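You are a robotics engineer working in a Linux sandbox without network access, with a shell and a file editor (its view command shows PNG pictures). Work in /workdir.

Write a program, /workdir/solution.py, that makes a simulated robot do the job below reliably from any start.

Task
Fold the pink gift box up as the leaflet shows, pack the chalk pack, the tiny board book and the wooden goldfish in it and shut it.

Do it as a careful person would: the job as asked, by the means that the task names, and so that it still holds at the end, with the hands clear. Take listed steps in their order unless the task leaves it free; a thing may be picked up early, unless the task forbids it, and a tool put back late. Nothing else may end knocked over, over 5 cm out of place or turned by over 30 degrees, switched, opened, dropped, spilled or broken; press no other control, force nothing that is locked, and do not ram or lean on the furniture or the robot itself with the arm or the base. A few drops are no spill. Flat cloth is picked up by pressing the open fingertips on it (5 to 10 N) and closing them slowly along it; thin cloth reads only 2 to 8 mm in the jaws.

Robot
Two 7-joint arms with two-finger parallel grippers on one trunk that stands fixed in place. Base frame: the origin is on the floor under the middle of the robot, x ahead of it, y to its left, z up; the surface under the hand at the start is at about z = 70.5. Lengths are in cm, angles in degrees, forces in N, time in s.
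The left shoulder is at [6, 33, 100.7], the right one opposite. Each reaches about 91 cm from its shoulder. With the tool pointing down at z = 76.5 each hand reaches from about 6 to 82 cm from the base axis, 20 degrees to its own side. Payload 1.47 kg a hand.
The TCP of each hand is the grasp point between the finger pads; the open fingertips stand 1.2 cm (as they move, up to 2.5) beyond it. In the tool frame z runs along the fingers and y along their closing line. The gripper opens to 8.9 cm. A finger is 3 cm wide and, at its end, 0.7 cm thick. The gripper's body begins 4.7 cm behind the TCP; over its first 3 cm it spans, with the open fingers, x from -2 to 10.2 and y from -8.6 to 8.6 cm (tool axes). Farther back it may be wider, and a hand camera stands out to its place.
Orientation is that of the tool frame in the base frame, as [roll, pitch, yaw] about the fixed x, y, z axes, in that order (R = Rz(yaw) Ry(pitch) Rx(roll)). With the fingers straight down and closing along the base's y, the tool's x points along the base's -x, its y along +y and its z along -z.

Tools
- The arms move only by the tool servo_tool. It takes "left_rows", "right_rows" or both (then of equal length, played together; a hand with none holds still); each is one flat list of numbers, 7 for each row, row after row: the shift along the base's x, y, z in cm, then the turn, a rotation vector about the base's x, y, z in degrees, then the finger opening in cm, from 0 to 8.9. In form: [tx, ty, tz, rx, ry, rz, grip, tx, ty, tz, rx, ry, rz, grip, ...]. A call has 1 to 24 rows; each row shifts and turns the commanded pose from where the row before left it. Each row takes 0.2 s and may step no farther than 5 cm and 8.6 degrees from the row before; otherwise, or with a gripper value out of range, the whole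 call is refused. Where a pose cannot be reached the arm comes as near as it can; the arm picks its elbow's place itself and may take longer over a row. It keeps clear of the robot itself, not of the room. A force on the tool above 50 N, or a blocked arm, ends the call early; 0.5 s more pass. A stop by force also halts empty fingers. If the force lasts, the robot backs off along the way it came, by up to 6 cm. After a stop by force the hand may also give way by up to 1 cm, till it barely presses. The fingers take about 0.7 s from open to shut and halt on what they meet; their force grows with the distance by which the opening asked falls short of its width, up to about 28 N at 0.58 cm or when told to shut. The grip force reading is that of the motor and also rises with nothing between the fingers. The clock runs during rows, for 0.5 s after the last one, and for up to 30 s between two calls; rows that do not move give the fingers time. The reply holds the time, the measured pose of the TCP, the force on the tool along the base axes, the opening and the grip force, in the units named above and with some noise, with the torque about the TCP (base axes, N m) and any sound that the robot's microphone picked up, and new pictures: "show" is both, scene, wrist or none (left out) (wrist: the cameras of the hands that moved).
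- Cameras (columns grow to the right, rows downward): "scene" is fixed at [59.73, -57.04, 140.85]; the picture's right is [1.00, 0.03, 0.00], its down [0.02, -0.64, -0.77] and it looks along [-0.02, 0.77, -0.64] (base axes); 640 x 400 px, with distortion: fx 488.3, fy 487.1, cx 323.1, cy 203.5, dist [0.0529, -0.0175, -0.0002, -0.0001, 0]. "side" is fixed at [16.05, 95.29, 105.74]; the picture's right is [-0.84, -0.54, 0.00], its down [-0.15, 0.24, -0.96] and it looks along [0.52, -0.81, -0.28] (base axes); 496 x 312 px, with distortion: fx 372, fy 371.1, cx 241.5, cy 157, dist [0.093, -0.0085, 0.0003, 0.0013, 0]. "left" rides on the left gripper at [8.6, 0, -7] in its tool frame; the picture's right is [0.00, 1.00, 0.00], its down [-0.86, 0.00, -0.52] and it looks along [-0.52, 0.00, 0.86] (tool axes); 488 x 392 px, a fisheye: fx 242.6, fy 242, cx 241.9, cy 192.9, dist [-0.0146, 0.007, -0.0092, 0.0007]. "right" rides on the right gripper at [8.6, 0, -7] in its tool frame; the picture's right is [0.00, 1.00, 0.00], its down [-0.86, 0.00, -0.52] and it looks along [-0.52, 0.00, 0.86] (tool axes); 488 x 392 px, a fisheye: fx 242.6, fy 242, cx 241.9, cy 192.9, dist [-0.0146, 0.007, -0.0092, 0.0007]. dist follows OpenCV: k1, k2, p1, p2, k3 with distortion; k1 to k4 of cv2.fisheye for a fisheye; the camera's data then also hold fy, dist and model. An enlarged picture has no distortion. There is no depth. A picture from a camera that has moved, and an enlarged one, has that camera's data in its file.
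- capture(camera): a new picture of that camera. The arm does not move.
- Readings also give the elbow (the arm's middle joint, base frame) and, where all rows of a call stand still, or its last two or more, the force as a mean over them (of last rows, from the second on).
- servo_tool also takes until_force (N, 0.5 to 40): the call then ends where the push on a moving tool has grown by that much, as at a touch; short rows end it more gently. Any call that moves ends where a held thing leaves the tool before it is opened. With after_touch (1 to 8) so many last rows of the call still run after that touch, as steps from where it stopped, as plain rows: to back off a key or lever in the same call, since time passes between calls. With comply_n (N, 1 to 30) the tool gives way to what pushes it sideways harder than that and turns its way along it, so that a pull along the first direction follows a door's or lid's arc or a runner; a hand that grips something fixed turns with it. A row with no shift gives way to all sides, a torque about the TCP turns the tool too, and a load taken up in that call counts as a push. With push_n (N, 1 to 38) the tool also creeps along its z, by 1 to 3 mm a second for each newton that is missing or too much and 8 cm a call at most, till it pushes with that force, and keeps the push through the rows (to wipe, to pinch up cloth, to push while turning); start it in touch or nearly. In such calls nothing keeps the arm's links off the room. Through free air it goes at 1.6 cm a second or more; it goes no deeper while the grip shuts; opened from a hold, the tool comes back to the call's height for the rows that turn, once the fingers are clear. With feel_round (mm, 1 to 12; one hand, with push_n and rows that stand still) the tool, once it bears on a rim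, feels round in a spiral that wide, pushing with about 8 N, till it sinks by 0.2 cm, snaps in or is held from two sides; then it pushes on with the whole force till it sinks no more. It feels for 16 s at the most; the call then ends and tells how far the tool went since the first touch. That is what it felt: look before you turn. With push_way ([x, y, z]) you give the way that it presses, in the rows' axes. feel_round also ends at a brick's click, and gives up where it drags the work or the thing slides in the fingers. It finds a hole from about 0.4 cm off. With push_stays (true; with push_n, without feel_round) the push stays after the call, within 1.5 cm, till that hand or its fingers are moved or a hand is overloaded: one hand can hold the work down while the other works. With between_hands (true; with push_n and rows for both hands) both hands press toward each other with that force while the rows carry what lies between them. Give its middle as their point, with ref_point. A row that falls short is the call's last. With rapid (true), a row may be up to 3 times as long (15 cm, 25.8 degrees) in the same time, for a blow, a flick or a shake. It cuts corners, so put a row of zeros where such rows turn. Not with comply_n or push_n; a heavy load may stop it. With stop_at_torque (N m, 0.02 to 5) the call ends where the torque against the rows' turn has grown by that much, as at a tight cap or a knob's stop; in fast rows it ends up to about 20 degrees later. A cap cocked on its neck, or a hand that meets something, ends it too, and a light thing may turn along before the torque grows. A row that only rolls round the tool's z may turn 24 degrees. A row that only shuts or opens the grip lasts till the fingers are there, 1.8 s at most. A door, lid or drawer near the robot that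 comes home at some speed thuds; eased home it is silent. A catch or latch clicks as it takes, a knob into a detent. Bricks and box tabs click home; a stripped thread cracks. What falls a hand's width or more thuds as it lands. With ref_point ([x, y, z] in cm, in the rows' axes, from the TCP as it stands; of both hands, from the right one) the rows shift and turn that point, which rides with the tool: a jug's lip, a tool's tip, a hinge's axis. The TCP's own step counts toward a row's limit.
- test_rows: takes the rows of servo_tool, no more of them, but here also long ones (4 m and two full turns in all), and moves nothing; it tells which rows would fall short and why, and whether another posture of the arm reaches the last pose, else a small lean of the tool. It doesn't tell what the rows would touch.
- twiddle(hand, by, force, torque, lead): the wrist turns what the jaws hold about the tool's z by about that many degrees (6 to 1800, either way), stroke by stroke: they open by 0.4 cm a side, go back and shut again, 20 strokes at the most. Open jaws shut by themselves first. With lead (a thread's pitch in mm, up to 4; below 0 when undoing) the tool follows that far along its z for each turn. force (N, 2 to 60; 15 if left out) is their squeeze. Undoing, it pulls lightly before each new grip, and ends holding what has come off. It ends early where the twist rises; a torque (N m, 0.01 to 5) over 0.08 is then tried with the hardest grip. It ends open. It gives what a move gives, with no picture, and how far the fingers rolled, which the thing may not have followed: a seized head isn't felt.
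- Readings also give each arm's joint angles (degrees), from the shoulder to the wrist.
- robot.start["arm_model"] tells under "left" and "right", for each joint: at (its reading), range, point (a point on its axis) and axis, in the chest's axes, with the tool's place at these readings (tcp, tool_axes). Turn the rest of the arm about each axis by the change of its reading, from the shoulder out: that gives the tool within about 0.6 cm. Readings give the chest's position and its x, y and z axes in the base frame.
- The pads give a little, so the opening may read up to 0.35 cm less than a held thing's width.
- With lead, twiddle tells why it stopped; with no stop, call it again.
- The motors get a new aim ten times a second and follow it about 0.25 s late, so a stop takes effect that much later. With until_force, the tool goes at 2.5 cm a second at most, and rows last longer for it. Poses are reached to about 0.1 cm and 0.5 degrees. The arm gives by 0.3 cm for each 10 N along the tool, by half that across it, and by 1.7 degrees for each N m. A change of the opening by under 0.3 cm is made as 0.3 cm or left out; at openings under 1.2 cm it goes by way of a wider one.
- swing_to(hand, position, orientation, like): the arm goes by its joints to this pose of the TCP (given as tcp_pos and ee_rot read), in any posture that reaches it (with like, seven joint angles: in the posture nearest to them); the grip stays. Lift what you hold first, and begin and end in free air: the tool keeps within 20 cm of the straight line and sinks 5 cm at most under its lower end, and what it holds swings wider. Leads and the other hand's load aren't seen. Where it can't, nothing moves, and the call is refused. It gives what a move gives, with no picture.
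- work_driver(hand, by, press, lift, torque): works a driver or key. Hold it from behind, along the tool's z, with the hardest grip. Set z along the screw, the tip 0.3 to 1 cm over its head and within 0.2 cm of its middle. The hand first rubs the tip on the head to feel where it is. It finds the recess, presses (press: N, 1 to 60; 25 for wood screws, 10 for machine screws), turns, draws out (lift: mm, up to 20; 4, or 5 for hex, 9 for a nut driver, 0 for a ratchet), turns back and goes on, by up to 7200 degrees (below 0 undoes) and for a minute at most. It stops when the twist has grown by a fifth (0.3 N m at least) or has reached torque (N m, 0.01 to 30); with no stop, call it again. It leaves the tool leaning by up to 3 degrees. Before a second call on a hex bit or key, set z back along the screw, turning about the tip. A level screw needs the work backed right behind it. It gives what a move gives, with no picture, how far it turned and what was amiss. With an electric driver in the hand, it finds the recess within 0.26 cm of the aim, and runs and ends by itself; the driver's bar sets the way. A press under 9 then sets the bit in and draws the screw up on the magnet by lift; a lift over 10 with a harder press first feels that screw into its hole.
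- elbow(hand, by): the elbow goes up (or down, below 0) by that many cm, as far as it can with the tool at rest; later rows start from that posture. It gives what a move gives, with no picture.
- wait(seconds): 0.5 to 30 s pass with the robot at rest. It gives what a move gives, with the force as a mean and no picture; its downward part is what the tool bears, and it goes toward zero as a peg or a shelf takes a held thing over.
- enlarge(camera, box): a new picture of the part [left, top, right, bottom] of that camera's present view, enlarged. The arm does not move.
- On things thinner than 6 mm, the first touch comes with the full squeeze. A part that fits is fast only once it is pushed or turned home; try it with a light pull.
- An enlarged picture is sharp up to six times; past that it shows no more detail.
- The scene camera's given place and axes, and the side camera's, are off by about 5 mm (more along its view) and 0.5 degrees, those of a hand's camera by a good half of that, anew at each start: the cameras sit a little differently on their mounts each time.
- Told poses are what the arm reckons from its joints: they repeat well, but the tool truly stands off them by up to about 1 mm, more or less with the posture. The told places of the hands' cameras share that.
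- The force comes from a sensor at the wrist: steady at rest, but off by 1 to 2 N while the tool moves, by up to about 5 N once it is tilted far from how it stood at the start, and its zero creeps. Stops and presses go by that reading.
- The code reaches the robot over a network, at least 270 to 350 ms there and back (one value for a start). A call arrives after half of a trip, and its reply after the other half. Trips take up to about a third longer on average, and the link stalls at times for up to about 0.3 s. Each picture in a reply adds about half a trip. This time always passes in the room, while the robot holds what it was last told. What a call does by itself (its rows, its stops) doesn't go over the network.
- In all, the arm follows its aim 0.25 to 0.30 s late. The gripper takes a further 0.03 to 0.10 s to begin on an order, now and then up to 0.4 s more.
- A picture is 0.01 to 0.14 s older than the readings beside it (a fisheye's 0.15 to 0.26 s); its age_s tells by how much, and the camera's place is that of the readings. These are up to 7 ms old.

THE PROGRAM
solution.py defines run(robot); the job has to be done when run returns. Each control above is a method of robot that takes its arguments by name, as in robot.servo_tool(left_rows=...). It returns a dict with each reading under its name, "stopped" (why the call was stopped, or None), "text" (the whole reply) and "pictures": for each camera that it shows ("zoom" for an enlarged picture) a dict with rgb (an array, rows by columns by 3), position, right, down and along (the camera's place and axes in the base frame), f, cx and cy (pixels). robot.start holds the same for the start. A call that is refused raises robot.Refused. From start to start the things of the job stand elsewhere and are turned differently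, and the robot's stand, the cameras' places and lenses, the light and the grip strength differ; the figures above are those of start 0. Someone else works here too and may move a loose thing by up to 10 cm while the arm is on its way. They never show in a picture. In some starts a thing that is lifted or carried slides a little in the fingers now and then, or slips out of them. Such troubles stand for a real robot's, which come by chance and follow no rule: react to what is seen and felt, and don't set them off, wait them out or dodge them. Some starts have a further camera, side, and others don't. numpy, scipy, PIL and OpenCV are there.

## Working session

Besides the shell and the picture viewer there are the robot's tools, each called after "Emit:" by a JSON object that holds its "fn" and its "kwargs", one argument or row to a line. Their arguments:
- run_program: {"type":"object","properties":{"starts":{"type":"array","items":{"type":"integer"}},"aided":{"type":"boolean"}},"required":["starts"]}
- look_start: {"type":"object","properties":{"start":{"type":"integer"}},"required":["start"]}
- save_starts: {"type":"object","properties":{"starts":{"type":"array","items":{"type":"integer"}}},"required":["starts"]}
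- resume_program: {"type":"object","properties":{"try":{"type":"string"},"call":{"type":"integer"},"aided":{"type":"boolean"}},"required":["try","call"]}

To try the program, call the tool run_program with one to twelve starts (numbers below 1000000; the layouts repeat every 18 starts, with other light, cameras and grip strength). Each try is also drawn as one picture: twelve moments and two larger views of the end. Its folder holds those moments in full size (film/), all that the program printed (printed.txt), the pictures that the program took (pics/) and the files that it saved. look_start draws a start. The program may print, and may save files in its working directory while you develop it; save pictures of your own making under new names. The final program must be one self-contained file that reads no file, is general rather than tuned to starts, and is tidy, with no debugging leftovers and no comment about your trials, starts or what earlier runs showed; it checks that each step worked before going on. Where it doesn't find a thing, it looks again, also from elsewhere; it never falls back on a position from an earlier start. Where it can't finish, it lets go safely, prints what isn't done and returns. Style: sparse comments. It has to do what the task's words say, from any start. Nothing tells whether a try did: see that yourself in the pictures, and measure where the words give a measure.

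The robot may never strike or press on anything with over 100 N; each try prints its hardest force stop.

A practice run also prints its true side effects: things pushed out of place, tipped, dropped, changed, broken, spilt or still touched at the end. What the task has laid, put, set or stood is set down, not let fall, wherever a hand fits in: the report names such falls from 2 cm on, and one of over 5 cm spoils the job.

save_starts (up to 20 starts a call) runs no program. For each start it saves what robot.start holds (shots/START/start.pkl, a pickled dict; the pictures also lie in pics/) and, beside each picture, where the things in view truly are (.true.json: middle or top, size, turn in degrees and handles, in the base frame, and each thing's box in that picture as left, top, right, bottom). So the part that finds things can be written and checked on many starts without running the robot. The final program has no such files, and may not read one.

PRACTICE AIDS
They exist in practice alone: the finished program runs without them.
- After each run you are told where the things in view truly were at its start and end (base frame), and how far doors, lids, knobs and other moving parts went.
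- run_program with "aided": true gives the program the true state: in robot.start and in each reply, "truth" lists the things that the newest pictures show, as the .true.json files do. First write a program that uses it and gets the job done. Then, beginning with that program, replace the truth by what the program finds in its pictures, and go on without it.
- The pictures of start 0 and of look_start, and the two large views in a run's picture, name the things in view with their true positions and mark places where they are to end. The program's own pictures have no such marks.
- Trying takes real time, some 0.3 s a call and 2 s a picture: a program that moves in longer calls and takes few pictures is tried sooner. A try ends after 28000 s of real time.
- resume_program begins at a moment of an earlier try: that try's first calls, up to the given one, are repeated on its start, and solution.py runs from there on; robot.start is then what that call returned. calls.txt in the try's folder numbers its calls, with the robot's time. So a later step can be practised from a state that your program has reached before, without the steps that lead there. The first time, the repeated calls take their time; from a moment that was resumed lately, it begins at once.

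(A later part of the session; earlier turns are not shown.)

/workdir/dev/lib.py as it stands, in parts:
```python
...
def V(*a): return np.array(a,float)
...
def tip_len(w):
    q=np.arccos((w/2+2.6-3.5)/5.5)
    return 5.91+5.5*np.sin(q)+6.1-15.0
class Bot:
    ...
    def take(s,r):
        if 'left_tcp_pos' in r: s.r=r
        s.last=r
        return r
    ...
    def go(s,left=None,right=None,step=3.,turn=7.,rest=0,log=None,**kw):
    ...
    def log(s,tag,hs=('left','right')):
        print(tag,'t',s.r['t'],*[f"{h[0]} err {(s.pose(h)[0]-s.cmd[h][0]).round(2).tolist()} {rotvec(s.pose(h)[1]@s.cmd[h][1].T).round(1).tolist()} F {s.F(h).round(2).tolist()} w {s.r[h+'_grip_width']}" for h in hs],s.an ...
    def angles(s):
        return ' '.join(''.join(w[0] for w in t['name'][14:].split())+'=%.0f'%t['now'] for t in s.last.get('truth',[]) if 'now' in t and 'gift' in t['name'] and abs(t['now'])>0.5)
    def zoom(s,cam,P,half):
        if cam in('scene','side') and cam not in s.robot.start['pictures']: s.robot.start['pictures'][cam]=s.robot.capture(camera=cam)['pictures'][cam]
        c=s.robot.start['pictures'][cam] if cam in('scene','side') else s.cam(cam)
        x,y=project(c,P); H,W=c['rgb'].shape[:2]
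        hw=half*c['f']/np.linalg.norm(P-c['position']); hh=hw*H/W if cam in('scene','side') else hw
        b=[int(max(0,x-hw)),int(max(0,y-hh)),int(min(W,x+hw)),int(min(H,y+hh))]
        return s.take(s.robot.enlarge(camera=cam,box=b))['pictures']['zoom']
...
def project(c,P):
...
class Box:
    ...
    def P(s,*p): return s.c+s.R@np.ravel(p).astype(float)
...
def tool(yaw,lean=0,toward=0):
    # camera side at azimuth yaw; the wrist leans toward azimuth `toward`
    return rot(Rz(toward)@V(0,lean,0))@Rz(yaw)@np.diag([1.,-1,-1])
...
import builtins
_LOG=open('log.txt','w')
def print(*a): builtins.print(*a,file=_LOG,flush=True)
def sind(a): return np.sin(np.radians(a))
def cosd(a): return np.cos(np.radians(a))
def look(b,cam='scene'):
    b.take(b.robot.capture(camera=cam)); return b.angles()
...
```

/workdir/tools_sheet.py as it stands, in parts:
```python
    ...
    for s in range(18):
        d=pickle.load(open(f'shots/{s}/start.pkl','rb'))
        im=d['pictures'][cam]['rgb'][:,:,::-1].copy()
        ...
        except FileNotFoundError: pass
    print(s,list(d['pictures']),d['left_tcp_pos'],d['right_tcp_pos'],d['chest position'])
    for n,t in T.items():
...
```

Emit:
{"fn": "resume_program", "kwargs": {
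  "try": "015_start11",
  "call": 46,
  "aided": true
}}

```text
start 11: the program ran to its end; ended at 304 s after 38 calls; force stops 0; side effects: gift box is still touched; picture: runs/016_start11/film.png
truly, at the start (base frame, cm): pink gift box middle [59.7, 20.1, 70.6], turned -92.0 degrees; chalk pack middle [56.6, -21.5, 71.9], turned 86.0 degrees; pink gift box inside top [60.1, 20.1, 70.8], turned -92.0 degrees; tiny board book middle [61.0, -10.7, 71.9], turned 103.0 degrees; wooden goldfish middle [65.5, -21.7, 71.9], turned 99.0 degrees; pink gift box front wall middle [51.4, 20.3, 70.6], turned to 0.0 degrees (shut 90.0, open 0.0); pink gift box right front ear middle [51.2, 9.4, 70.6], turned to -0.0 degrees (shut 90.0, open 0.0); pink gift box left front ear middle [51.9, 31.2, 70.6], turned to -0.0 degrees (shut 90.0, open 0.0); pink gift box right outer wall middle [59.4, 8.3, 70.6], turned to -0.0 degrees (shut 90.0, open 0.0); wooden play tray middle [61.0, -15.2, 71.2], turned 91.0 degrees; pink gift box right wall top middle [59.3, 5.1, 70.6], turned to 0.0 degrees (shut 90.0, open 0.0); pink gift box right inner wall middle [59.2, 1.9, 70.6], turned to 0.0 degrees (shut 90.0, open 0.0); pink gift box left outer wall middle [60.0, 31.8, 70.6], turned to -0.0 degrees (shut 90.0, open 0.0); pink gift box back wall middle [68.0, 19.8, 70.6], turned to -0.0 degrees (shut 90.0, open 0.0); pink gift box left wall top middle [60.1, 35.1, 70.6], turned to 0.0 degrees (shut 90.0, open 0.0); pink gift box right back ear middle [67.6, 9.0, 70.6], turned to 0.0 degrees (shut 90.0, open 0.0)
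truly, at the end (base frame, cm): pink gift box middle [61.0, 20.3, 70.6], turned -94.0 degrees; chalk pack middle [56.6, -21.5, 71.9], turned 86.0 degrees; pink gift box inside top [61.4, 20.3, 70.8], turned -94.0 degrees; tiny board book middle [61.0, -10.7, 71.9], turned 103.0 degrees; wooden goldfish middle [65.5, -21.7, 71.9], turned 99.0 degrees; pink gift box back wall middle [69.3, 19.8, 70.7], turned to 0.0 degrees (shut 90.0, open 0.0); pink gift box front wall middle [54.5, 20.8, 73.3], turned to 66.3 degrees (shut 90.0, open 0.0); pink gift box left outer wall middle [61.8, 32.1, 70.7], turned to 0.0 degrees (shut 90.0, open 0.0); pink gift box right outer wall middle [60.3, 8.6, 70.7], turned to 0.1 degrees (shut 90.0, open 0.0); pink gift box left front ear middle [55.2, 31.6, 73.2], turned to 0.0 degrees (shut 90.0, open 0.0); pink gift box left back ear middle [69.9, 30.7, 70.7], turned to 0.1 degrees (shut 90.0, open 0.0); pink gift box right back ear middle [68.5, 9.0, 70.7], turned to 0.1 degrees (shut 90.0, open 0.0); left birch drawer middle [63.1, 19.4, 59.1], slid to 0.0 (shut 0.0, open 30.4); pink gift box right front ear middle [53.9, 9.9, 73.2], turned to 0.0 degrees (shut 90.0, open 0.0); pink gift box lid middle [77.5, 19.3, 70.7], turned to -0.0 degrees (shut 90.0, open 0.0); pink gift box left wall top middle [62.0, 35.3, 70.7], turned to -0.0 degrees (shut 90.0, open 0.0)
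truly, parts that move: pink gift box front wall turns from 90 (shut) to 0 (open) degrees: 0 at the start, 0 to 123.4 on the way, 66.3 at the end; pink gift box right front ear turns from 90 (shut) to 0 (open) degrees: -0 at the start, -0 to -0 on the way, 0 at the end; pink gift box left front ear turns from 90 (shut) to 0 (open) degrees: -0 at the start, -0 to -0 on the way, 0 at the end; pink gift box right outer wall turns from 90 (shut) to 0 (open) degrees: -0 at the start, -0 to 0.2 on the way, 0.1 at the end; pink gift box right wall top turns from 90 (shut) to 0 (open) degrees: 0 at the start, 0 to 0 on the way, 0 at the end; pink gift box right inner wall turns from 90 (shut) to 0 (open) degrees: 0 at the start, 0 to 0 on the way, 0 at the end; pink gift box left outer wall turns from 90 (shut) to 0 (open) degrees: -0 at the start, -0 to 0.1 on the way, 0 at the end; pink gift box back wall turns from 90 (shut) to 0 (open) degrees: -0 at the start, -0 to 0.1 on the way, 0 at the end
```

```bash
cd /workdir; cat $(ls -d runs/* | tail -1)/log.txt | cut -c1-230
```

```text
near t 158.9 l err [0.01, -0.03, 0.05] [-0.2, 0.2, 0.2] F [-0.8, 0.47, 0.53] w 0.0 fw=14
under t 162.7 l err [-0.54, 0.02, -0.02] [-0.1, 0.6, 0.1] F [-11.67, 0.82, 5.15] w 0.0 fw=40
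to 60 M=23.8 [-13.99   2.48  13.42] fw=56
     back 52 M=15.1 [-14.58   2.3   13.08] fw=49
     back 44 M=11.5 [-14.17   2.08  10.04] fw=40
     back 36 M=7.0 [-14.15   2.37   8.32] fw=34
     free 15 M=-5.0 [-12.82   2.59   4.61] fw=15
     10 s later fw=15
to 90 M=18.1 [-4.12  2.07 10.  ] fw=86
     back 82 M=7.8 [-3.09  1.6   9.23] fw=80
     back 74 M=6.9 [-4.22  2.6   9.  ] fw=73
     back 66 M=5.4 [-5.33  2.03  8.93] fw=66
     free 35 M=-9.0 [-14.15   2.84  12.41] fw=38
     10 s later fw=38
to 110 M=14.7 [-1.18  0.99  6.5 ] fw=105
     back 102 M=7.2 [-0.49  1.23  5.54] fw=99
     back 94 M=5.6 [-0.86  1.31  5.84] fw=92
     back 86 M=4.5 [-1.42  0.8   5.76] fw=86
     free 55 M=-6.6 [-6.07  1.55 11.27] fw=62
     10 s later fw=62
to 130 M=14.4 [-2.17  0.37  2.5 ] fw=123
     back 122 M=8.3 [-2.16 -0.47  0.11] fw=115
     back 114 M=3.7 [-1.12 -0.29 -0.44] fw=108
     back 106 M=2.3 [-0.91  0.69 -1.3 ] fw=102
     free 75 M=1.0 [-0.11  0.32 -0.5 ] fw=77
     10 s later fw=77
free t 271.5 l err [-0.01, -0.06, -0.02] [-0.3, 0.0, 0.1] F [0.35, 0.42, -0.33] w 0.0 fw=66
fw=66
```

```bash
cd /workdir; cat > dev/e7.py <<'E'
def run(robot):
    b=Bot(robot); B=Box((61.0,20.3),-3.7); b.grip['left']=0; g=2.5; b.grip['right']=0; h='left'
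    n=V(-1,0,0); E=V(-5.4,7,0); R=tool(90,15,90); off=V(0,np.sign(R[:,1]@n)*g/2,0)
    at=lambda d,z,w=g: B.at(E+n*d+V(0,0,z),R,w,off*w/g)
    def arc(a,r=4.6): return at(r*cosd(a)+.14*sind(a),r*sind(a)+.14-.14*cosd(a)+.3)
    def rep(tag,a):
        F=b.F(h); print(tag,a,'M=%.1f'%(4.6*(-F[0]*sind(a)-F[2]*cosd(a))),F.round(2),b.angles())
    def sweep(a0,a1,tag,st=.6):
        b.go(left=[arc(x) for x in np.linspace(a0,a1,int(abs(a1-a0)/6)+2)],step=st,rest=4,show='scene'); rep(tag,a1)
    b.go(left=[at(3.8,9),arc(45)],rest=2,log='in',show='scene')
    sweep(45,90,'to'); sweep(90,45,'   free')
    sweep(45,123,'to')
    for i in range(2):
        b.take(robot.wait(seconds=15)); rep('   dwell',123)
    sweep(123,45,'   free')
    for a in (140,155,170):
        sweep(45,a,'to')
        x=a
        for y in (a-10,a-25,a-45,a-65): sweep(x,y,'     back'); x=y
        sweep(x,45,'   free')
    b.take(robot.wait(seconds=20)); print('20 s',look(b))
    sweep(45,183,'to'); b.zoom('scene',B.P(-4,2,3),12); sweep(183,45,'   free')
    b.go(left=[at(3.5,9)],rest=3,log='free',show='scene')
    b.take(robot.wait(seconds=30)); print(look(b))
E
cat dev/lib.py dev/e7.py > solution.py; tail -4 runs/016_start11/calls.txt
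```

```text
81 271.5 s servo_tool
82 302.5 s wait
83 302.9 s capture
84 303.4 s enlarge
```

Emit:
{"fn": "resume_program", "kwargs": {
  "try": "016_start11",
  "call": 83,
  "aided": true
}}

```text
start 11: the program ran to its end; ended at 488 s after 36 calls; force stops 0; side effects: gift box is still touched; picture: runs/017_start11/film.png
truly, at the start (base frame, cm): pink gift box middle [59.7, 20.1, 70.6], turned -92.0 degrees; chalk pack middle [56.6, -21.5, 71.9], turned 86.0 degrees; pink gift box inside top [60.1, 20.1, 70.8], turned -92.0 degrees; tiny board book middle [61.0, -10.7, 71.9], turned 103.0 degrees; wooden goldfish middle [65.5, -21.7, 71.9], turned 99.0 degrees; pink gift box front wall middle [51.4, 20.3, 70.6], turned to 0.0 degrees (shut 90.0, open 0.0); pink gift box right front ear middle [51.2, 9.4, 70.6], turned to -0.0 degrees (shut 90.0, open 0.0); pink gift box left front ear middle [51.9, 31.2, 70.6], turned to -0.0 degrees (shut 90.0, open 0.0); pink gift box right outer wall middle [59.4, 8.3, 70.6], turned to -0.0 degrees (shut 90.0, open 0.0); wooden play tray middle [61.0, -15.2, 71.2], turned 91.0 degrees; pink gift box right wall top middle [59.3, 5.1, 70.6], turned to 0.0 degrees (shut 90.0, open 0.0); pink gift box right inner wall middle [59.2, 1.9, 70.6], turned to 0.0 degrees (shut 90.0, open 0.0); pink gift box left outer wall middle [60.0, 31.8, 70.6], turned to -0.0 degrees (shut 90.0, open 0.0); pink gift box back wall middle [68.0, 19.8, 70.6], turned to -0.0 degrees (shut 90.0, open 0.0); pink gift box left wall top middle [60.1, 35.1, 70.6], turned to 0.0 degrees (shut 90.0, open 0.0); pink gift box right back ear middle [67.6, 9.0, 70.6], turned to 0.0 degrees (shut 90.0, open 0.0)
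truly, at the end (base frame, cm): pink gift box middle [60.9, 20.4, 70.6], turned -94.0 degrees; chalk pack middle [56.6, -21.5, 71.9], turned 86.0 degrees; pink gift box inside top [61.3, 20.4, 70.8], turned -94.0 degrees; tiny board book middle [61.0, -10.7, 71.9], turned 103.0 degrees; wooden goldfish middle [65.5, -21.7, 71.9], turned 99.0 degrees; pink gift box back wall middle [69.2, 19.9, 70.7], turned to 0.0 degrees (shut 90.0, open 0.0); pink gift box front wall middle [55.1, 20.8, 73.5], turned to 81.1 degrees (shut 90.0, open 0.0); pink gift box left front ear middle [54.2, 31.1, 73.1], turned to -41.5 degrees (shut 90.0, open 0.0); pink gift box left outer wall middle [61.7, 32.2, 70.7], turned to 0.1 degrees (shut 90.0, open 0.0); pink gift box right outer wall middle [60.2, 8.7, 70.7], turned to 0.1 degrees (shut 90.0, open 0.0); pink gift box left back ear middle [69.8, 30.8, 70.7], turned to 0.1 degrees (shut 90.0, open 0.0); pink gift box right back ear middle [68.4, 9.1, 70.7], turned to 0.1 degrees (shut 90.0, open 0.0); left birch drawer middle [63.1, 19.4, 59.1], slid to 0.0 (shut 0.0, open 30.4); pink gift box right front ear middle [52.9, 10.7, 73.1], turned to -42.9 degrees (shut 90.0, open 0.0); pink gift box lid middle [77.4, 19.4, 70.7], turned to -0.0 degrees (shut 90.0, open 0.0); pink gift box left wall top middle [61.9, 35.4, 70.7], turned to -0.0 degrees (shut 90.0, open 0.0)
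truly, parts that move: pink gift box front wall turns from 90 (shut) to 0 (open) degrees: 0 at the start, 0 to 161.7 on the way, 81.1 at the end; pink gift box right front ear turns from 90 (shut) to 0 (open) degrees: -0 at the start, -78.9 to -0 on the way, -42.9 at the end; pink gift box left front ear turns from 90 (shut) to 0 (open) degrees: -0 at the start, -75.1 to -0 on the way, -41.5 at the end; pink gift box right outer wall turns from 90 (shut) to 0 (open) degrees: -0 at the start, -0 to 0.2 on the way, 0.1 at the end; pink gift box right wall top turns from 90 (shut) to 0 (open) degrees: 0 at the start, 0 to 0 on the way, 0 at the end; pink gift box right inner wall turns from 90 (shut) to 0 (open) degrees: 0 at the start, 0 to 0 on the way, 0 at the end; pink gift box left outer wall turns from 90 (shut) to 0 (open) degrees: -0 at the start, -0 to 0.1 on the way, 0.1 at the end; pink gift box back wall turns from 90 (shut) to 0 (open) degrees: -0 at the start, -0 to 0.1 on the way, 0 at the end
```

```bash
cd /workdir; cat $(ls -d runs/* | tail -1)/log.txt | cut -c1-230
```

```text
in t 305.8 l err [-0.01, 0.05, 0.01] [0.1, -0.3, -0.0] F [0.46, -0.18, 0.29] w 2.52 fw=66
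to 90 M=7.3 [-1.58 -0.14  0.99] fw=89
   free 45 M=-2.3 [ 0.14 -0.41  0.58] fw=66
to 123 M=14.0 [-2.25  0.75  2.11] fw=121
   dwell 123 M=13.5 [-2.26  1.03  1.91] fw=121
   dwell 123 M=13.1 [-2.25  1.12  1.76] fw=121
   free 45 M=-1.9 [ 0.16 -0.24  0.42] fw=70
to 140 M=28.8 [-3.77  0.09  5.  ] fw=137 lfe=-4 rfe=-4
     back 130 M=9.7 [-0.93  0.82  2.17] fw=128 lfe=-1 rfe=-1
     back 115 M=7.7 [-1.7   0.49  0.31] lfe=-1 fw=113 rfe=-1
     back 95 M=3.2 [-0.7  -0.35  0.05] lfe=-1 fw=94 rfe=-1
     back 75 M=-0.4 [-0.03 -0.14  0.41] lfe=-1 fw=78 rfe=-1
   free 45 M=-2.9 [ 0.2  -0.29  0.7 ] lfe=-1 fw=73 rfe=-1
to 155 M=73.7 [-9.23  1.12 13.38] fw=147 lfe=-28 rfe=-28
     back 145 M=18.9 [-1.74  0.3   3.79] fw=142 lfe=-20 rfe=-20
     back 130 M=7.1 [-0.52  0.49  1.78] fw=128 lfe=-11 rfe=-11
     back 110 M=3.9 [-0.74 -0.13  0.45] lfe=-11 fw=109 rfe=-11
     back 90 M=1.3 [-0.28 -0.31  0.22] lfe=-11 fw=90 rfe=-11
   free 45 M=-3.3 [ 0.38 -0.52  0.62] lfe=-11 fw=74 rfe=-11
to 170 M=70.6 [-8.11 -0.15 14.15] lfe=-72 fw=160 rfe=-74
     back 160 M=25.5 [-3.05 -0.26  4.8 ] lfe=-66 fw=157 rfe=-67
     back 145 M=8.9 [-0.47 -0.4   2.02] fw=143 lfe=-38 rfe=-38
     back 125 M=5.6 [-1.25 -0.65  0.34] lfe=-38 fw=124 rfe=-38
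     back 105 M=1.7 [-0.25 -0.37  0.52] lfe=-38 fw=105 rfe=-38
   free 45 M=-24.1 [ 3.88 -1.24  3.52] lfe=-37 fw=80 rfe=-38
20 s lfe=-37 fw=80 rfe=-38
to 183 M=136.6 [-15.77   0.35  30.56] lfe=-75 fw=162 rfe=-79
   free 45 M=-26.8 [ 4.39 -1.36  3.84] lfe=-42 fw=81 rfe=-44
free t 456.0 l err [0.03, 0.01, 0.05] [0.2, -0.1, 0.0] F [-0.02, 0.09, 0.37] w 2.52 fw=81 lfe=-42 rfe=-43
fw=81 lfe=-42 rfe=-43
```

```bash
cd /workdir
cat > tools_lay.py <<'E'
import sys; sys.path.insert(0,'dev')
import pickle, numpy as np, cv2, json
exec(open('dev/lib.py').read().replace("_LOG=open('log.txt','w')","_LOG=sys.stdout"))
S=4; ims=[]
X,Y=np.meshgrid(np.arange(100,25,-1/S),np.arange(65,-45,-1/S),indexing='ij'); W=np.dstack([X,Y,0*X+70.5])
for s in range(18):
    d=pickle.load(open(f'shots/{s}/start.pkl','rb'))
    out=np.zeros(X.shape+(3,),np.uint8)
    for h in ('left','right'):
        c=d['pictures'][h]; p=project(c,W).astype('f'); im=cv2.remap(c['rgb'],p[...,0],p[...,1],cv2.INTER_LINEAR)
        mid=(d['left_tcp_pos'][1]+d['right_tcp_pos'][1])/2
        m=(Y>mid) if h=='left' else (Y<=mid); out[m]=im[m]
    out=np.clip(out[:,:,::-1]*1.6,0,255).astype(np.uint8)
    for x in (35,40,45,50): cv2.line(out,(0,(100-x)*S),(30,(100-x)*S),(0,255,255),1)
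    cv2.putText(out,str(s),(5,25),0,0.9,(0,255,255),2); ims.append(out)
ims+= [ims[0]*0]*2
cv2.imwrite('v/lay.jpg',np.vstack([np.hstack(ims[r*4:r*4+4]) for r in range(5)]))
E
python3 tools_lay.py; ls -la --time-style=full-iso runs | tail -5
```

```text
drwxr-xr-x  4 agent agent 4096 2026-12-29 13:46:04.801890468 +0000 013_start11
drwxr-xr-x  4 agent agent 4096 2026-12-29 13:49:39.829899538 +0000 014_start11
drwxr-xr-x  4 agent agent 4096 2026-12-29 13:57:02.897918226 +0000 015_start11
drwxr-xr-x  4 agent agent 4096 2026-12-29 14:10:03.801951163 +0000 016_start11
drwxr-xr-x  4 agent agent 4096 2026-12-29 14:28:07.457996870 +0000 017_start11
```

View /workdir/v/lay.jpg

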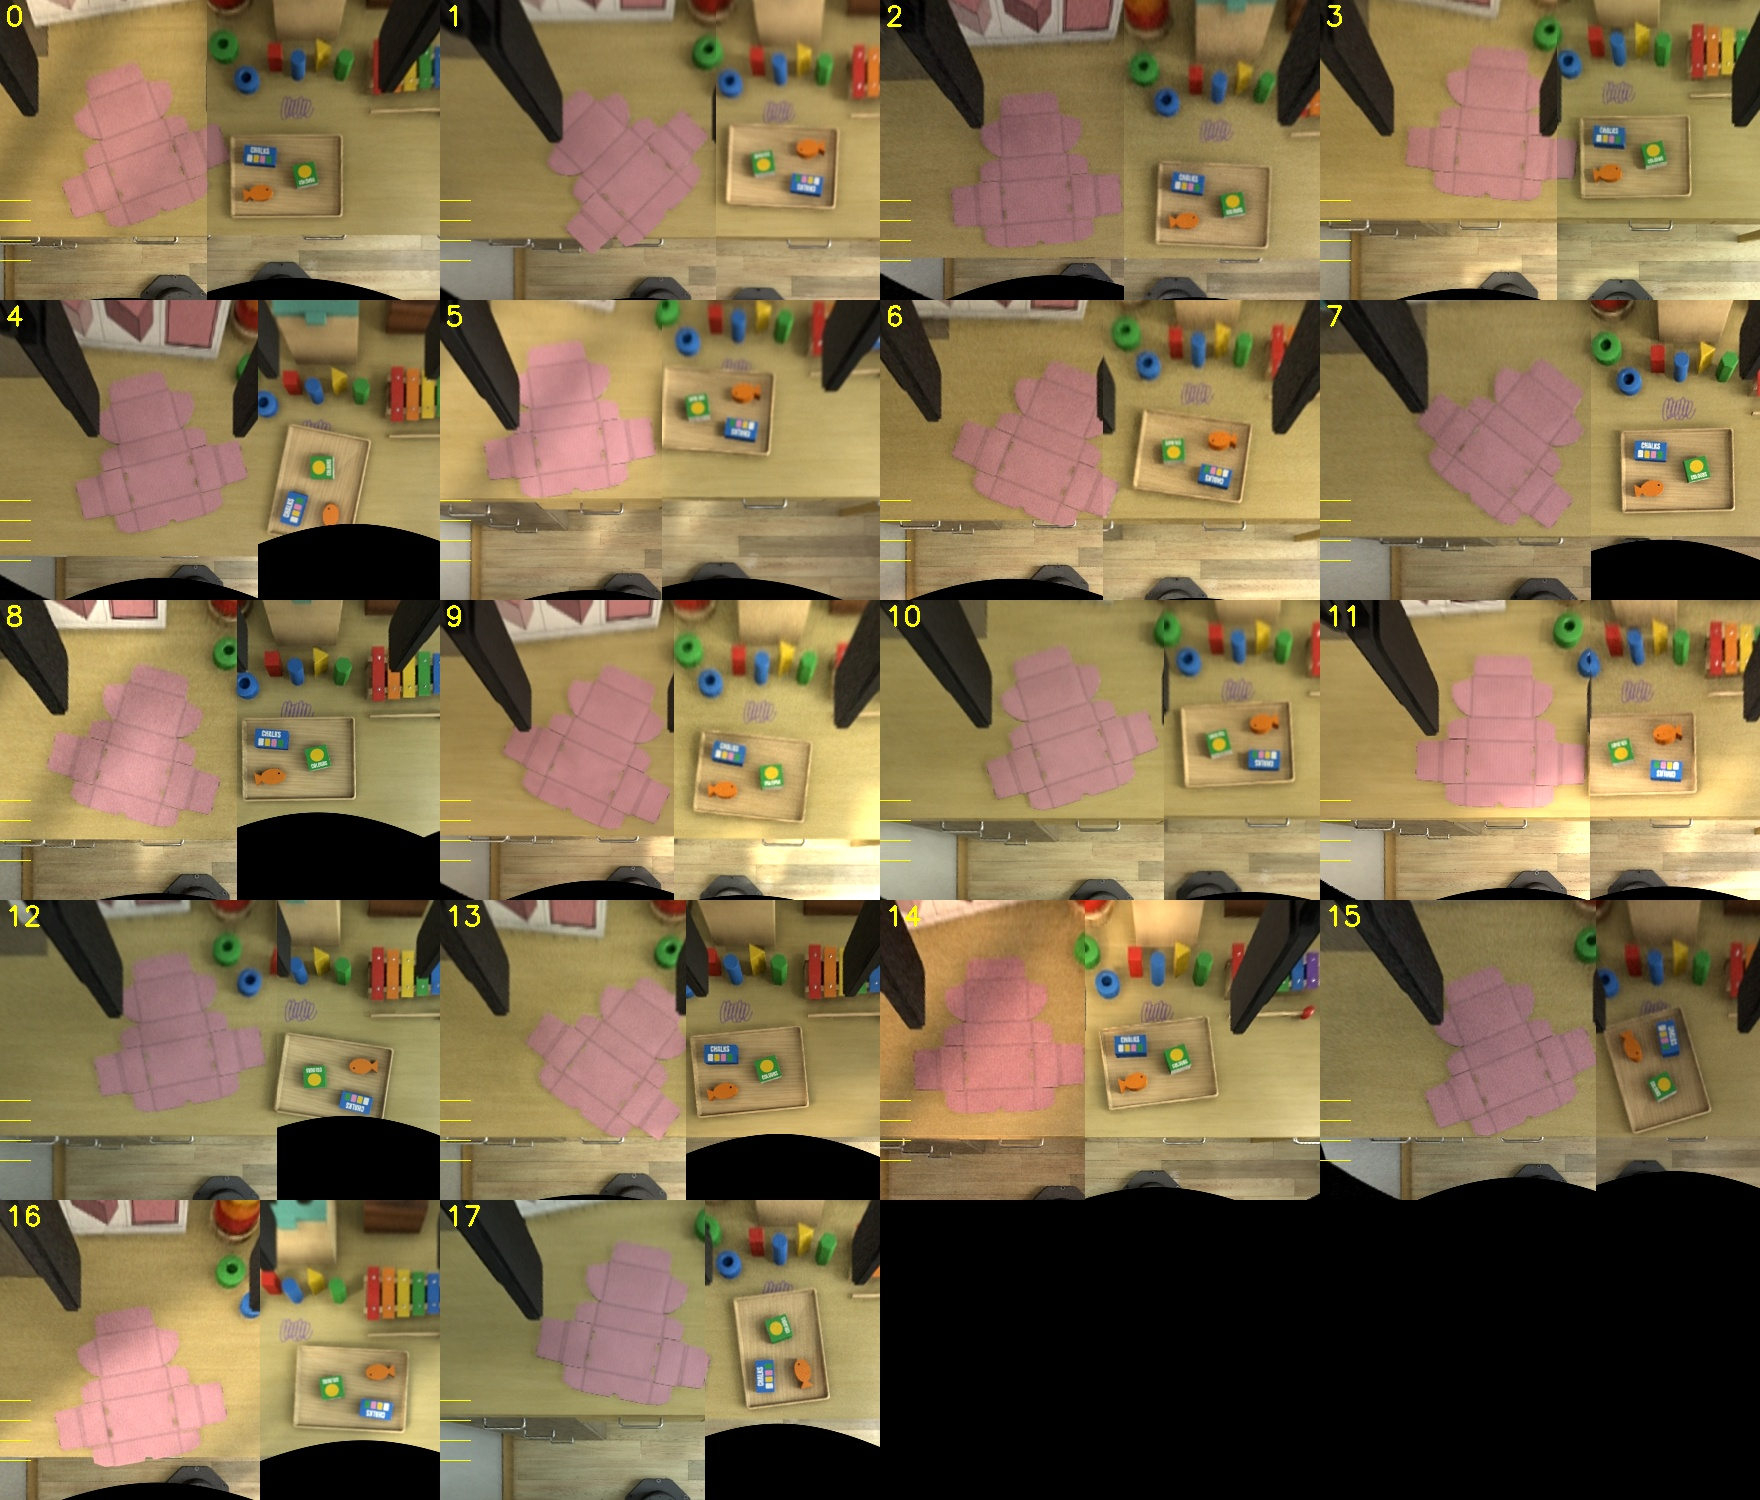

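```bash
cd /workdir; ls; cat dev/lib.py; ls dev runs
```

```text
dev
pics
runs
shots
solution.py
start0
tools_geom.py
tools_lay.py
tools_sheet.py
v
import numpy as np, cv2, pickle
from scipy.spatial.transform import Rotation as Rot
def rot(v): return Rot.from_rotvec(np.radians(np.asarray(v,float))).as_matrix()
def rotvec(R): return np.degrees(Rot.from_matrix(R).as_rotvec())
def Rx(a): return rot([a,0,0])
def Ry(a): return rot([0,a,0])
def Rz(a): return rot([0,0,a])
def V(*a): return np.array(a,float)
DOWN=np.diag([-1.,1,-1])
def tip_len(w):
    q=np.arccos((w/2+2.6-3.5)/5.5)
    return 5.91+5.5*np.sin(q)+6.1-15.0
class Bot:
    def __init__(s,robot):
        s.robot=robot; s.r=robot.start; s.take(robot.start)
        s.grip={h:min(8.9,max(0,s.r[h+'_grip_width'])) for h in ('left','right')}
        s.cmd={h:s.pose(h) for h in ('left','right')}
    def take(s,r):
        if 'left_tcp_pos' in r: s.r=r
        s.last=r
        return r
    def pose(s,h):
        return np.array(s.r[h+'_tcp_pos']),Rot.from_euler('xyz',s.r[h+'_ee_rot'],degrees=True).as_matrix()
    def tip(s,h):
        p,R=s.pose(h); return p+R[:,2]*tip_len(s.r[h+'_grip_width'])
    def F(s,h): return np.array(s.r.get(h+'_mean force',s.r[h+'_wrist_force']))
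    def rows(s,h,way,step,turn):
        p,R=s.cmd[h]; g=s.grip[h]; out=[]
        for w in way:
            p1,R1,g1=w[:3]
            st=w[3] if len(w)>3 else step
            if p1 is None: p1=p
            if R1 is None: R1=R
            if g1 is None: g1=g
            d=np.asarray(p1)-p; rv=rotvec(R1@R.T)
            n=max(1,int(np.ceil(max(np.linalg.norm(d)/st,np.linalg.norm(rv)/turn)-1e-6)))
            for i in range(n): out.append([*(d/n),*(rv/n),g+(g1-g)*(i+1)/n])
            p,R,g=np.asarray(p1),R1,g1
        return out
    def go(s,left=None,right=None,step=3.,turn=7.,rest=0,log=None,**kw):
        R={h:s.rows(h,w,step,turn) for h,w in (('left',left),('right',right)) if w is not None}
        n=max(len(v) for v in R.values())+rest
        for h,v in R.items():
            while len(v)<n: v.append([0]*6+[v[-1][6]])
        for i in range(0,n,24):
            k=dict(kw)
            if i+24<n: k.pop('show',None)
            r=s.take(s.robot.servo_tool(**{h+'_rows':[float(x) for row in v[i:i+24] for x in row] for h,v in R.items()},**k))
            for h,v in R.items():
                s.grip[h]=v[min(i+23,n-1)][6]
                p,Q=s.cmd[h]; way=[(p,Q)]
                for row in v[i:i+24]:
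                    for f in range(20): p=p+np.array(row[:3])/20; Q=rot(np.array(row[3:6])/20)@Q; way.append((p,Q))
                if r['stopped']:
                    pm,Qm=s.pose(h); p,Q=min(way,key=lambda w:np.linalg.norm(w[0]-pm)+np.abs(w[1]-Qm).sum())
                s.cmd[h]=(p,Q)
            ex=[l for l in r['text'].split('\n') if not l.startswith(('left_','right_','t:','chest','left joints','right joints','stopped'))]
            if ex: print('   !',ex)
            if r['stopped']: print('   stopped:',r['stopped'][:90]); break
        if log is not None: s.log(log,list(R))
        return r
    def log(s,tag,hs=('left','right')):
        print(tag,'t',s.r['t'],*[f"{h[0]} err {(s.pose(h)[0]-s.cmd[h][0]).round(2).tolist()} {rotvec(s.pose(h)[1]@s.cmd[h][1].T).round(1).tolist()} F {s.F(h).round(2).tolist()} w {s.r[h+'_grip_width']}" for h in hs],s.angles())
    def angles(s):
        return ' '.join(''.join(w[0] for w in t['name'][14:].split())+'=%.0f'%t['now'] for t in s.last.get('truth',[]) if 'now' in t and 'gift' in t['name'] and abs(t['now'])>0.5)
    def zoom(s,cam,P,half):
        if cam in('scene','side') and cam not in s.robot.start['pictures']: s.robot.start['pictures'][cam]=s.robot.capture(camera=cam)['pictures'][cam]
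        c=s.robot.start['pictures'][cam] if cam in('scene','side') else s.cam(cam)
        x,y=project(c,P); H,W=c['rgb'].shape[:2]
        hw=half*c['f']/np.linalg.norm(P-c['position']); hh=hw*H/W if cam in('scene','side') else hw
        b=[int(max(0,x-hw)),int(max(0,y-hh)),int(min(W,x+hw)),int(min(H,y+hh))]
        return s.take(s.robot.enlarge(camera=cam,box=b))['pictures']['zoom']
    def cam(s,h):
        c=dict(s.c0[h]) if hasattr(s,'c0') else dict(rgb=np.zeros((392,488,3)),f=242.6,fy=242.,cx=241.9,cy=192.9,model='fisheye',dist=[-0.0146,0.007,-0.0092,0.0007])
        p,R=s.pose(h)
        c.update(position=p+R@V(8.6,0,-7),right=R@V(0,1,0),down=R@V(-.856,0,-.517),along=R@V(-.517,0,.856))
        return c
def project(c,P):
    d=np.asarray(P,float)-c['position']; x,y,z=d@c['right'],d@c['down'],d@c['along']
    if c.get('model')=='fisheye':
        r=np.hypot(x,y)+1e-9; t=np.arctan2(r,z); k=c['dist']
        sc=t*(1+k[0]*t**2+k[1]*t**4+k[2]*t**6+k[3]*t**8)/r
    else:
        sc=1/z
        if 'dist' in c:
            r2=(x*x+y*y)*sc*sc; sc=sc*(1+c['dist'][0]*r2+c['dist'][1]*r2*r2)
    return np.stack([c['cx']+c['f']*x*sc,c['cy']+c.get('fy',c['f'])*y*sc],-1)
def unit(v): v=np.asarray(v,float); return v/np.linalg.norm(v)
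def frame(z,x):
    z=unit(z); x=unit(np.asarray(x)-z*(np.asarray(x)@z)); return np.c_[x,np.cross(z,x),z]
class Box:
    def __init__(s,c,phi): s.c=V(c[0],c[1],70.5); s.phi=phi; s.R=Rz(phi)
    def P(s,*p): return s.c+s.R@np.ravel(p).astype(float)
    def inv(s,p): return s.R.T@(np.asarray(p)-s.c)
    def at(s,p,R,g,off=(0,0,0),*rest):
        Rw=s.R@R
        return (s.P(p)-Rw@(V(0,0,tip_len(g))+off),Rw,g,*rest)
def true_box(r):
    T={t['name']:t for t in r['truth']}
    b=T['pink gift box']; phi=b['yaw']+90
    for n,t in T.items():
        if 'gift box' in n and 'outer' in n:
            a=np.array(t['axis'])*(1 if 'left' in n else -1); 
    return Box(b['centre'],phi)
class Kin:
    def __init__(s,start,h):
        m=start['arm_model'][h]; s.h=h; s.sg=1 if h=='right' else -1
        s.q0=np.array(m['at']); s.lim=np.array(m['range']); s.o=np.array(start['chest position'])
        s.pt=np.array(m['point'])+s.o; s.ax=np.array([unit(a) for a in m['axis']])
        s.tcp=np.array(m['tcp'])+s.o; s.R0=Rot.from_matrix(np.array(m['tool_axes']).T).as_matrix()
        s.sh=s.pt[0]
    def fk(s,q):
        R=np.eye(3); t=np.zeros(3); P=[]; A=[]
        for p,a,d in zip(s.pt,s.ax,np.radians(q-s.q0)):
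            P.append(R@p+t); A.append(R@a)
            K=np.array([[0,-a[2],a[1]],[a[2],0,-a[0]],[-a[1],a[0],0]])
            Q=np.eye(3)+np.sin(d)*K+(1-np.cos(d))*K@K
            t=t+R@(p-Q@p); R=R@Q
        return R@s.tcp+t,R@s.R0,np.array(P),np.array(A)
    def ik(s,p,R,q=None):
        az=np.degrees(np.arctan2(*(p-s.sh)[1::-1]))
        psi=(yaw_of(R)-az+180)%360-180
        nom=V(s.sg*az,25,0,100,0,50,-s.sg*psi)
        q=nom.copy() if q is None else np.array(q,float)
        for i in range(60):
            x,Q,P,A=s.fk(q)
            e=np.r_[(p-x)/30,np.radians(rotvec(R@Q.T))]
            J=np.r_[np.cross(A,x-P).T/30,A.T]
            Ji=J.T@np.linalg.inv(J@J.T+(1e-4+0.02*e@e)*np.eye(6))
            g=np.zeros(7); g[2]=-np.radians(q[2])*0.5*(i<45)
            d=np.degrees(Ji@e+g-Ji@(J@g)); d*=min(1,15/np.abs(d).max())
            q=np.clip(q+d,s.lim[:,0]+1,s.lim[:,1]-1)
            if np.abs(d).max()<0.02: break
        x,Q,P,A=s.fk(q)
        return q,np.linalg.norm(p-x)+np.linalg.norm(rotvec(R@Q.T))/5
def tilt_of(R):
    z=R[:,2]; a=np.cross(V(0,0,-1),z); n=np.linalg.norm(a)
    return a/max(n,1e-9)*np.degrees(np.arctan2(n,-z[2]))
def yaw_of(R):
    x=rot(-tilt_of(R))@R[:,0]; return np.degrees(np.arctan2(x[1],x[0]))
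def tool(yaw,lean=0,toward=0):
    # camera side at azimuth yaw; the wrist leans toward azimuth `toward`
    return rot(Rz(toward)@V(0,lean,0))@Rz(yaw)@np.diag([1.,-1,-1])
def swing(b,h,w):
    k=Kin(b.robot.start,h); q,e=k.ik(w[0],w[1])
    r=b.take(b.robot.swing_to(hand=h,position=w[0].tolist(),orientation=Rot.from_matrix(w[1]).as_euler('xyz',degrees=True).tolist(),like=q.tolist()))
    b.cmd[h]=(w[0],w[1])
    print('swing',h,q.round(0),round(e,2),r[h+'_joint angles'])
import builtins
_LOG=open('log.txt','w')
def print(*a): builtins.print(*a,file=_LOG,flush=True)
def sind(a): return np.sin(np.radians(a))
def cosd(a): return np.cos(np.radians(a))
def look(b,cam='scene'):
    b.take(b.robot.capture(camera=cam)); return b.angles()
def hold(b,B,h,p,R,g=0,N=18):
    p=V(*p,0.28)
    b.go(**{h:[B.at(p+V(0,0,10),R,g),B.at(p+V(0,0,1.6),R,g)]},rest=1)
    b.go(**{h:[B.at(p-V(0,0,.3),R,g)]},step=.3,until_force=4)
    d=np.zeros(3)
    for i in range(3):
        b.take(b.robot.servo_tool(**{h+'_rows':[*(d/2),0,0,0,g]*2+([0]*6+[g])*(10 if i==0 else 4)},push_n=N,push_way=[0,0,-1],push_stays=True)); b.log('hold',[h])
        F=b.F(h); d=V(F[0],F[1],0)/35
        if np.hypot(*F[:2])<1.5: break
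    b.cmd[h]=b.pose(h)
dev:
e1.py
e2.py
e3.py
e4.py
e5.py
e6.py
e7.py
lib.py

runs:
002_start0
003_start0
004_start0
005_start11
006_start11
007_start11
008_start11
009_start11
010_start11
011_start11
012_start11
013_start11
014_start11
015_start11
016_start11
017_start11
```

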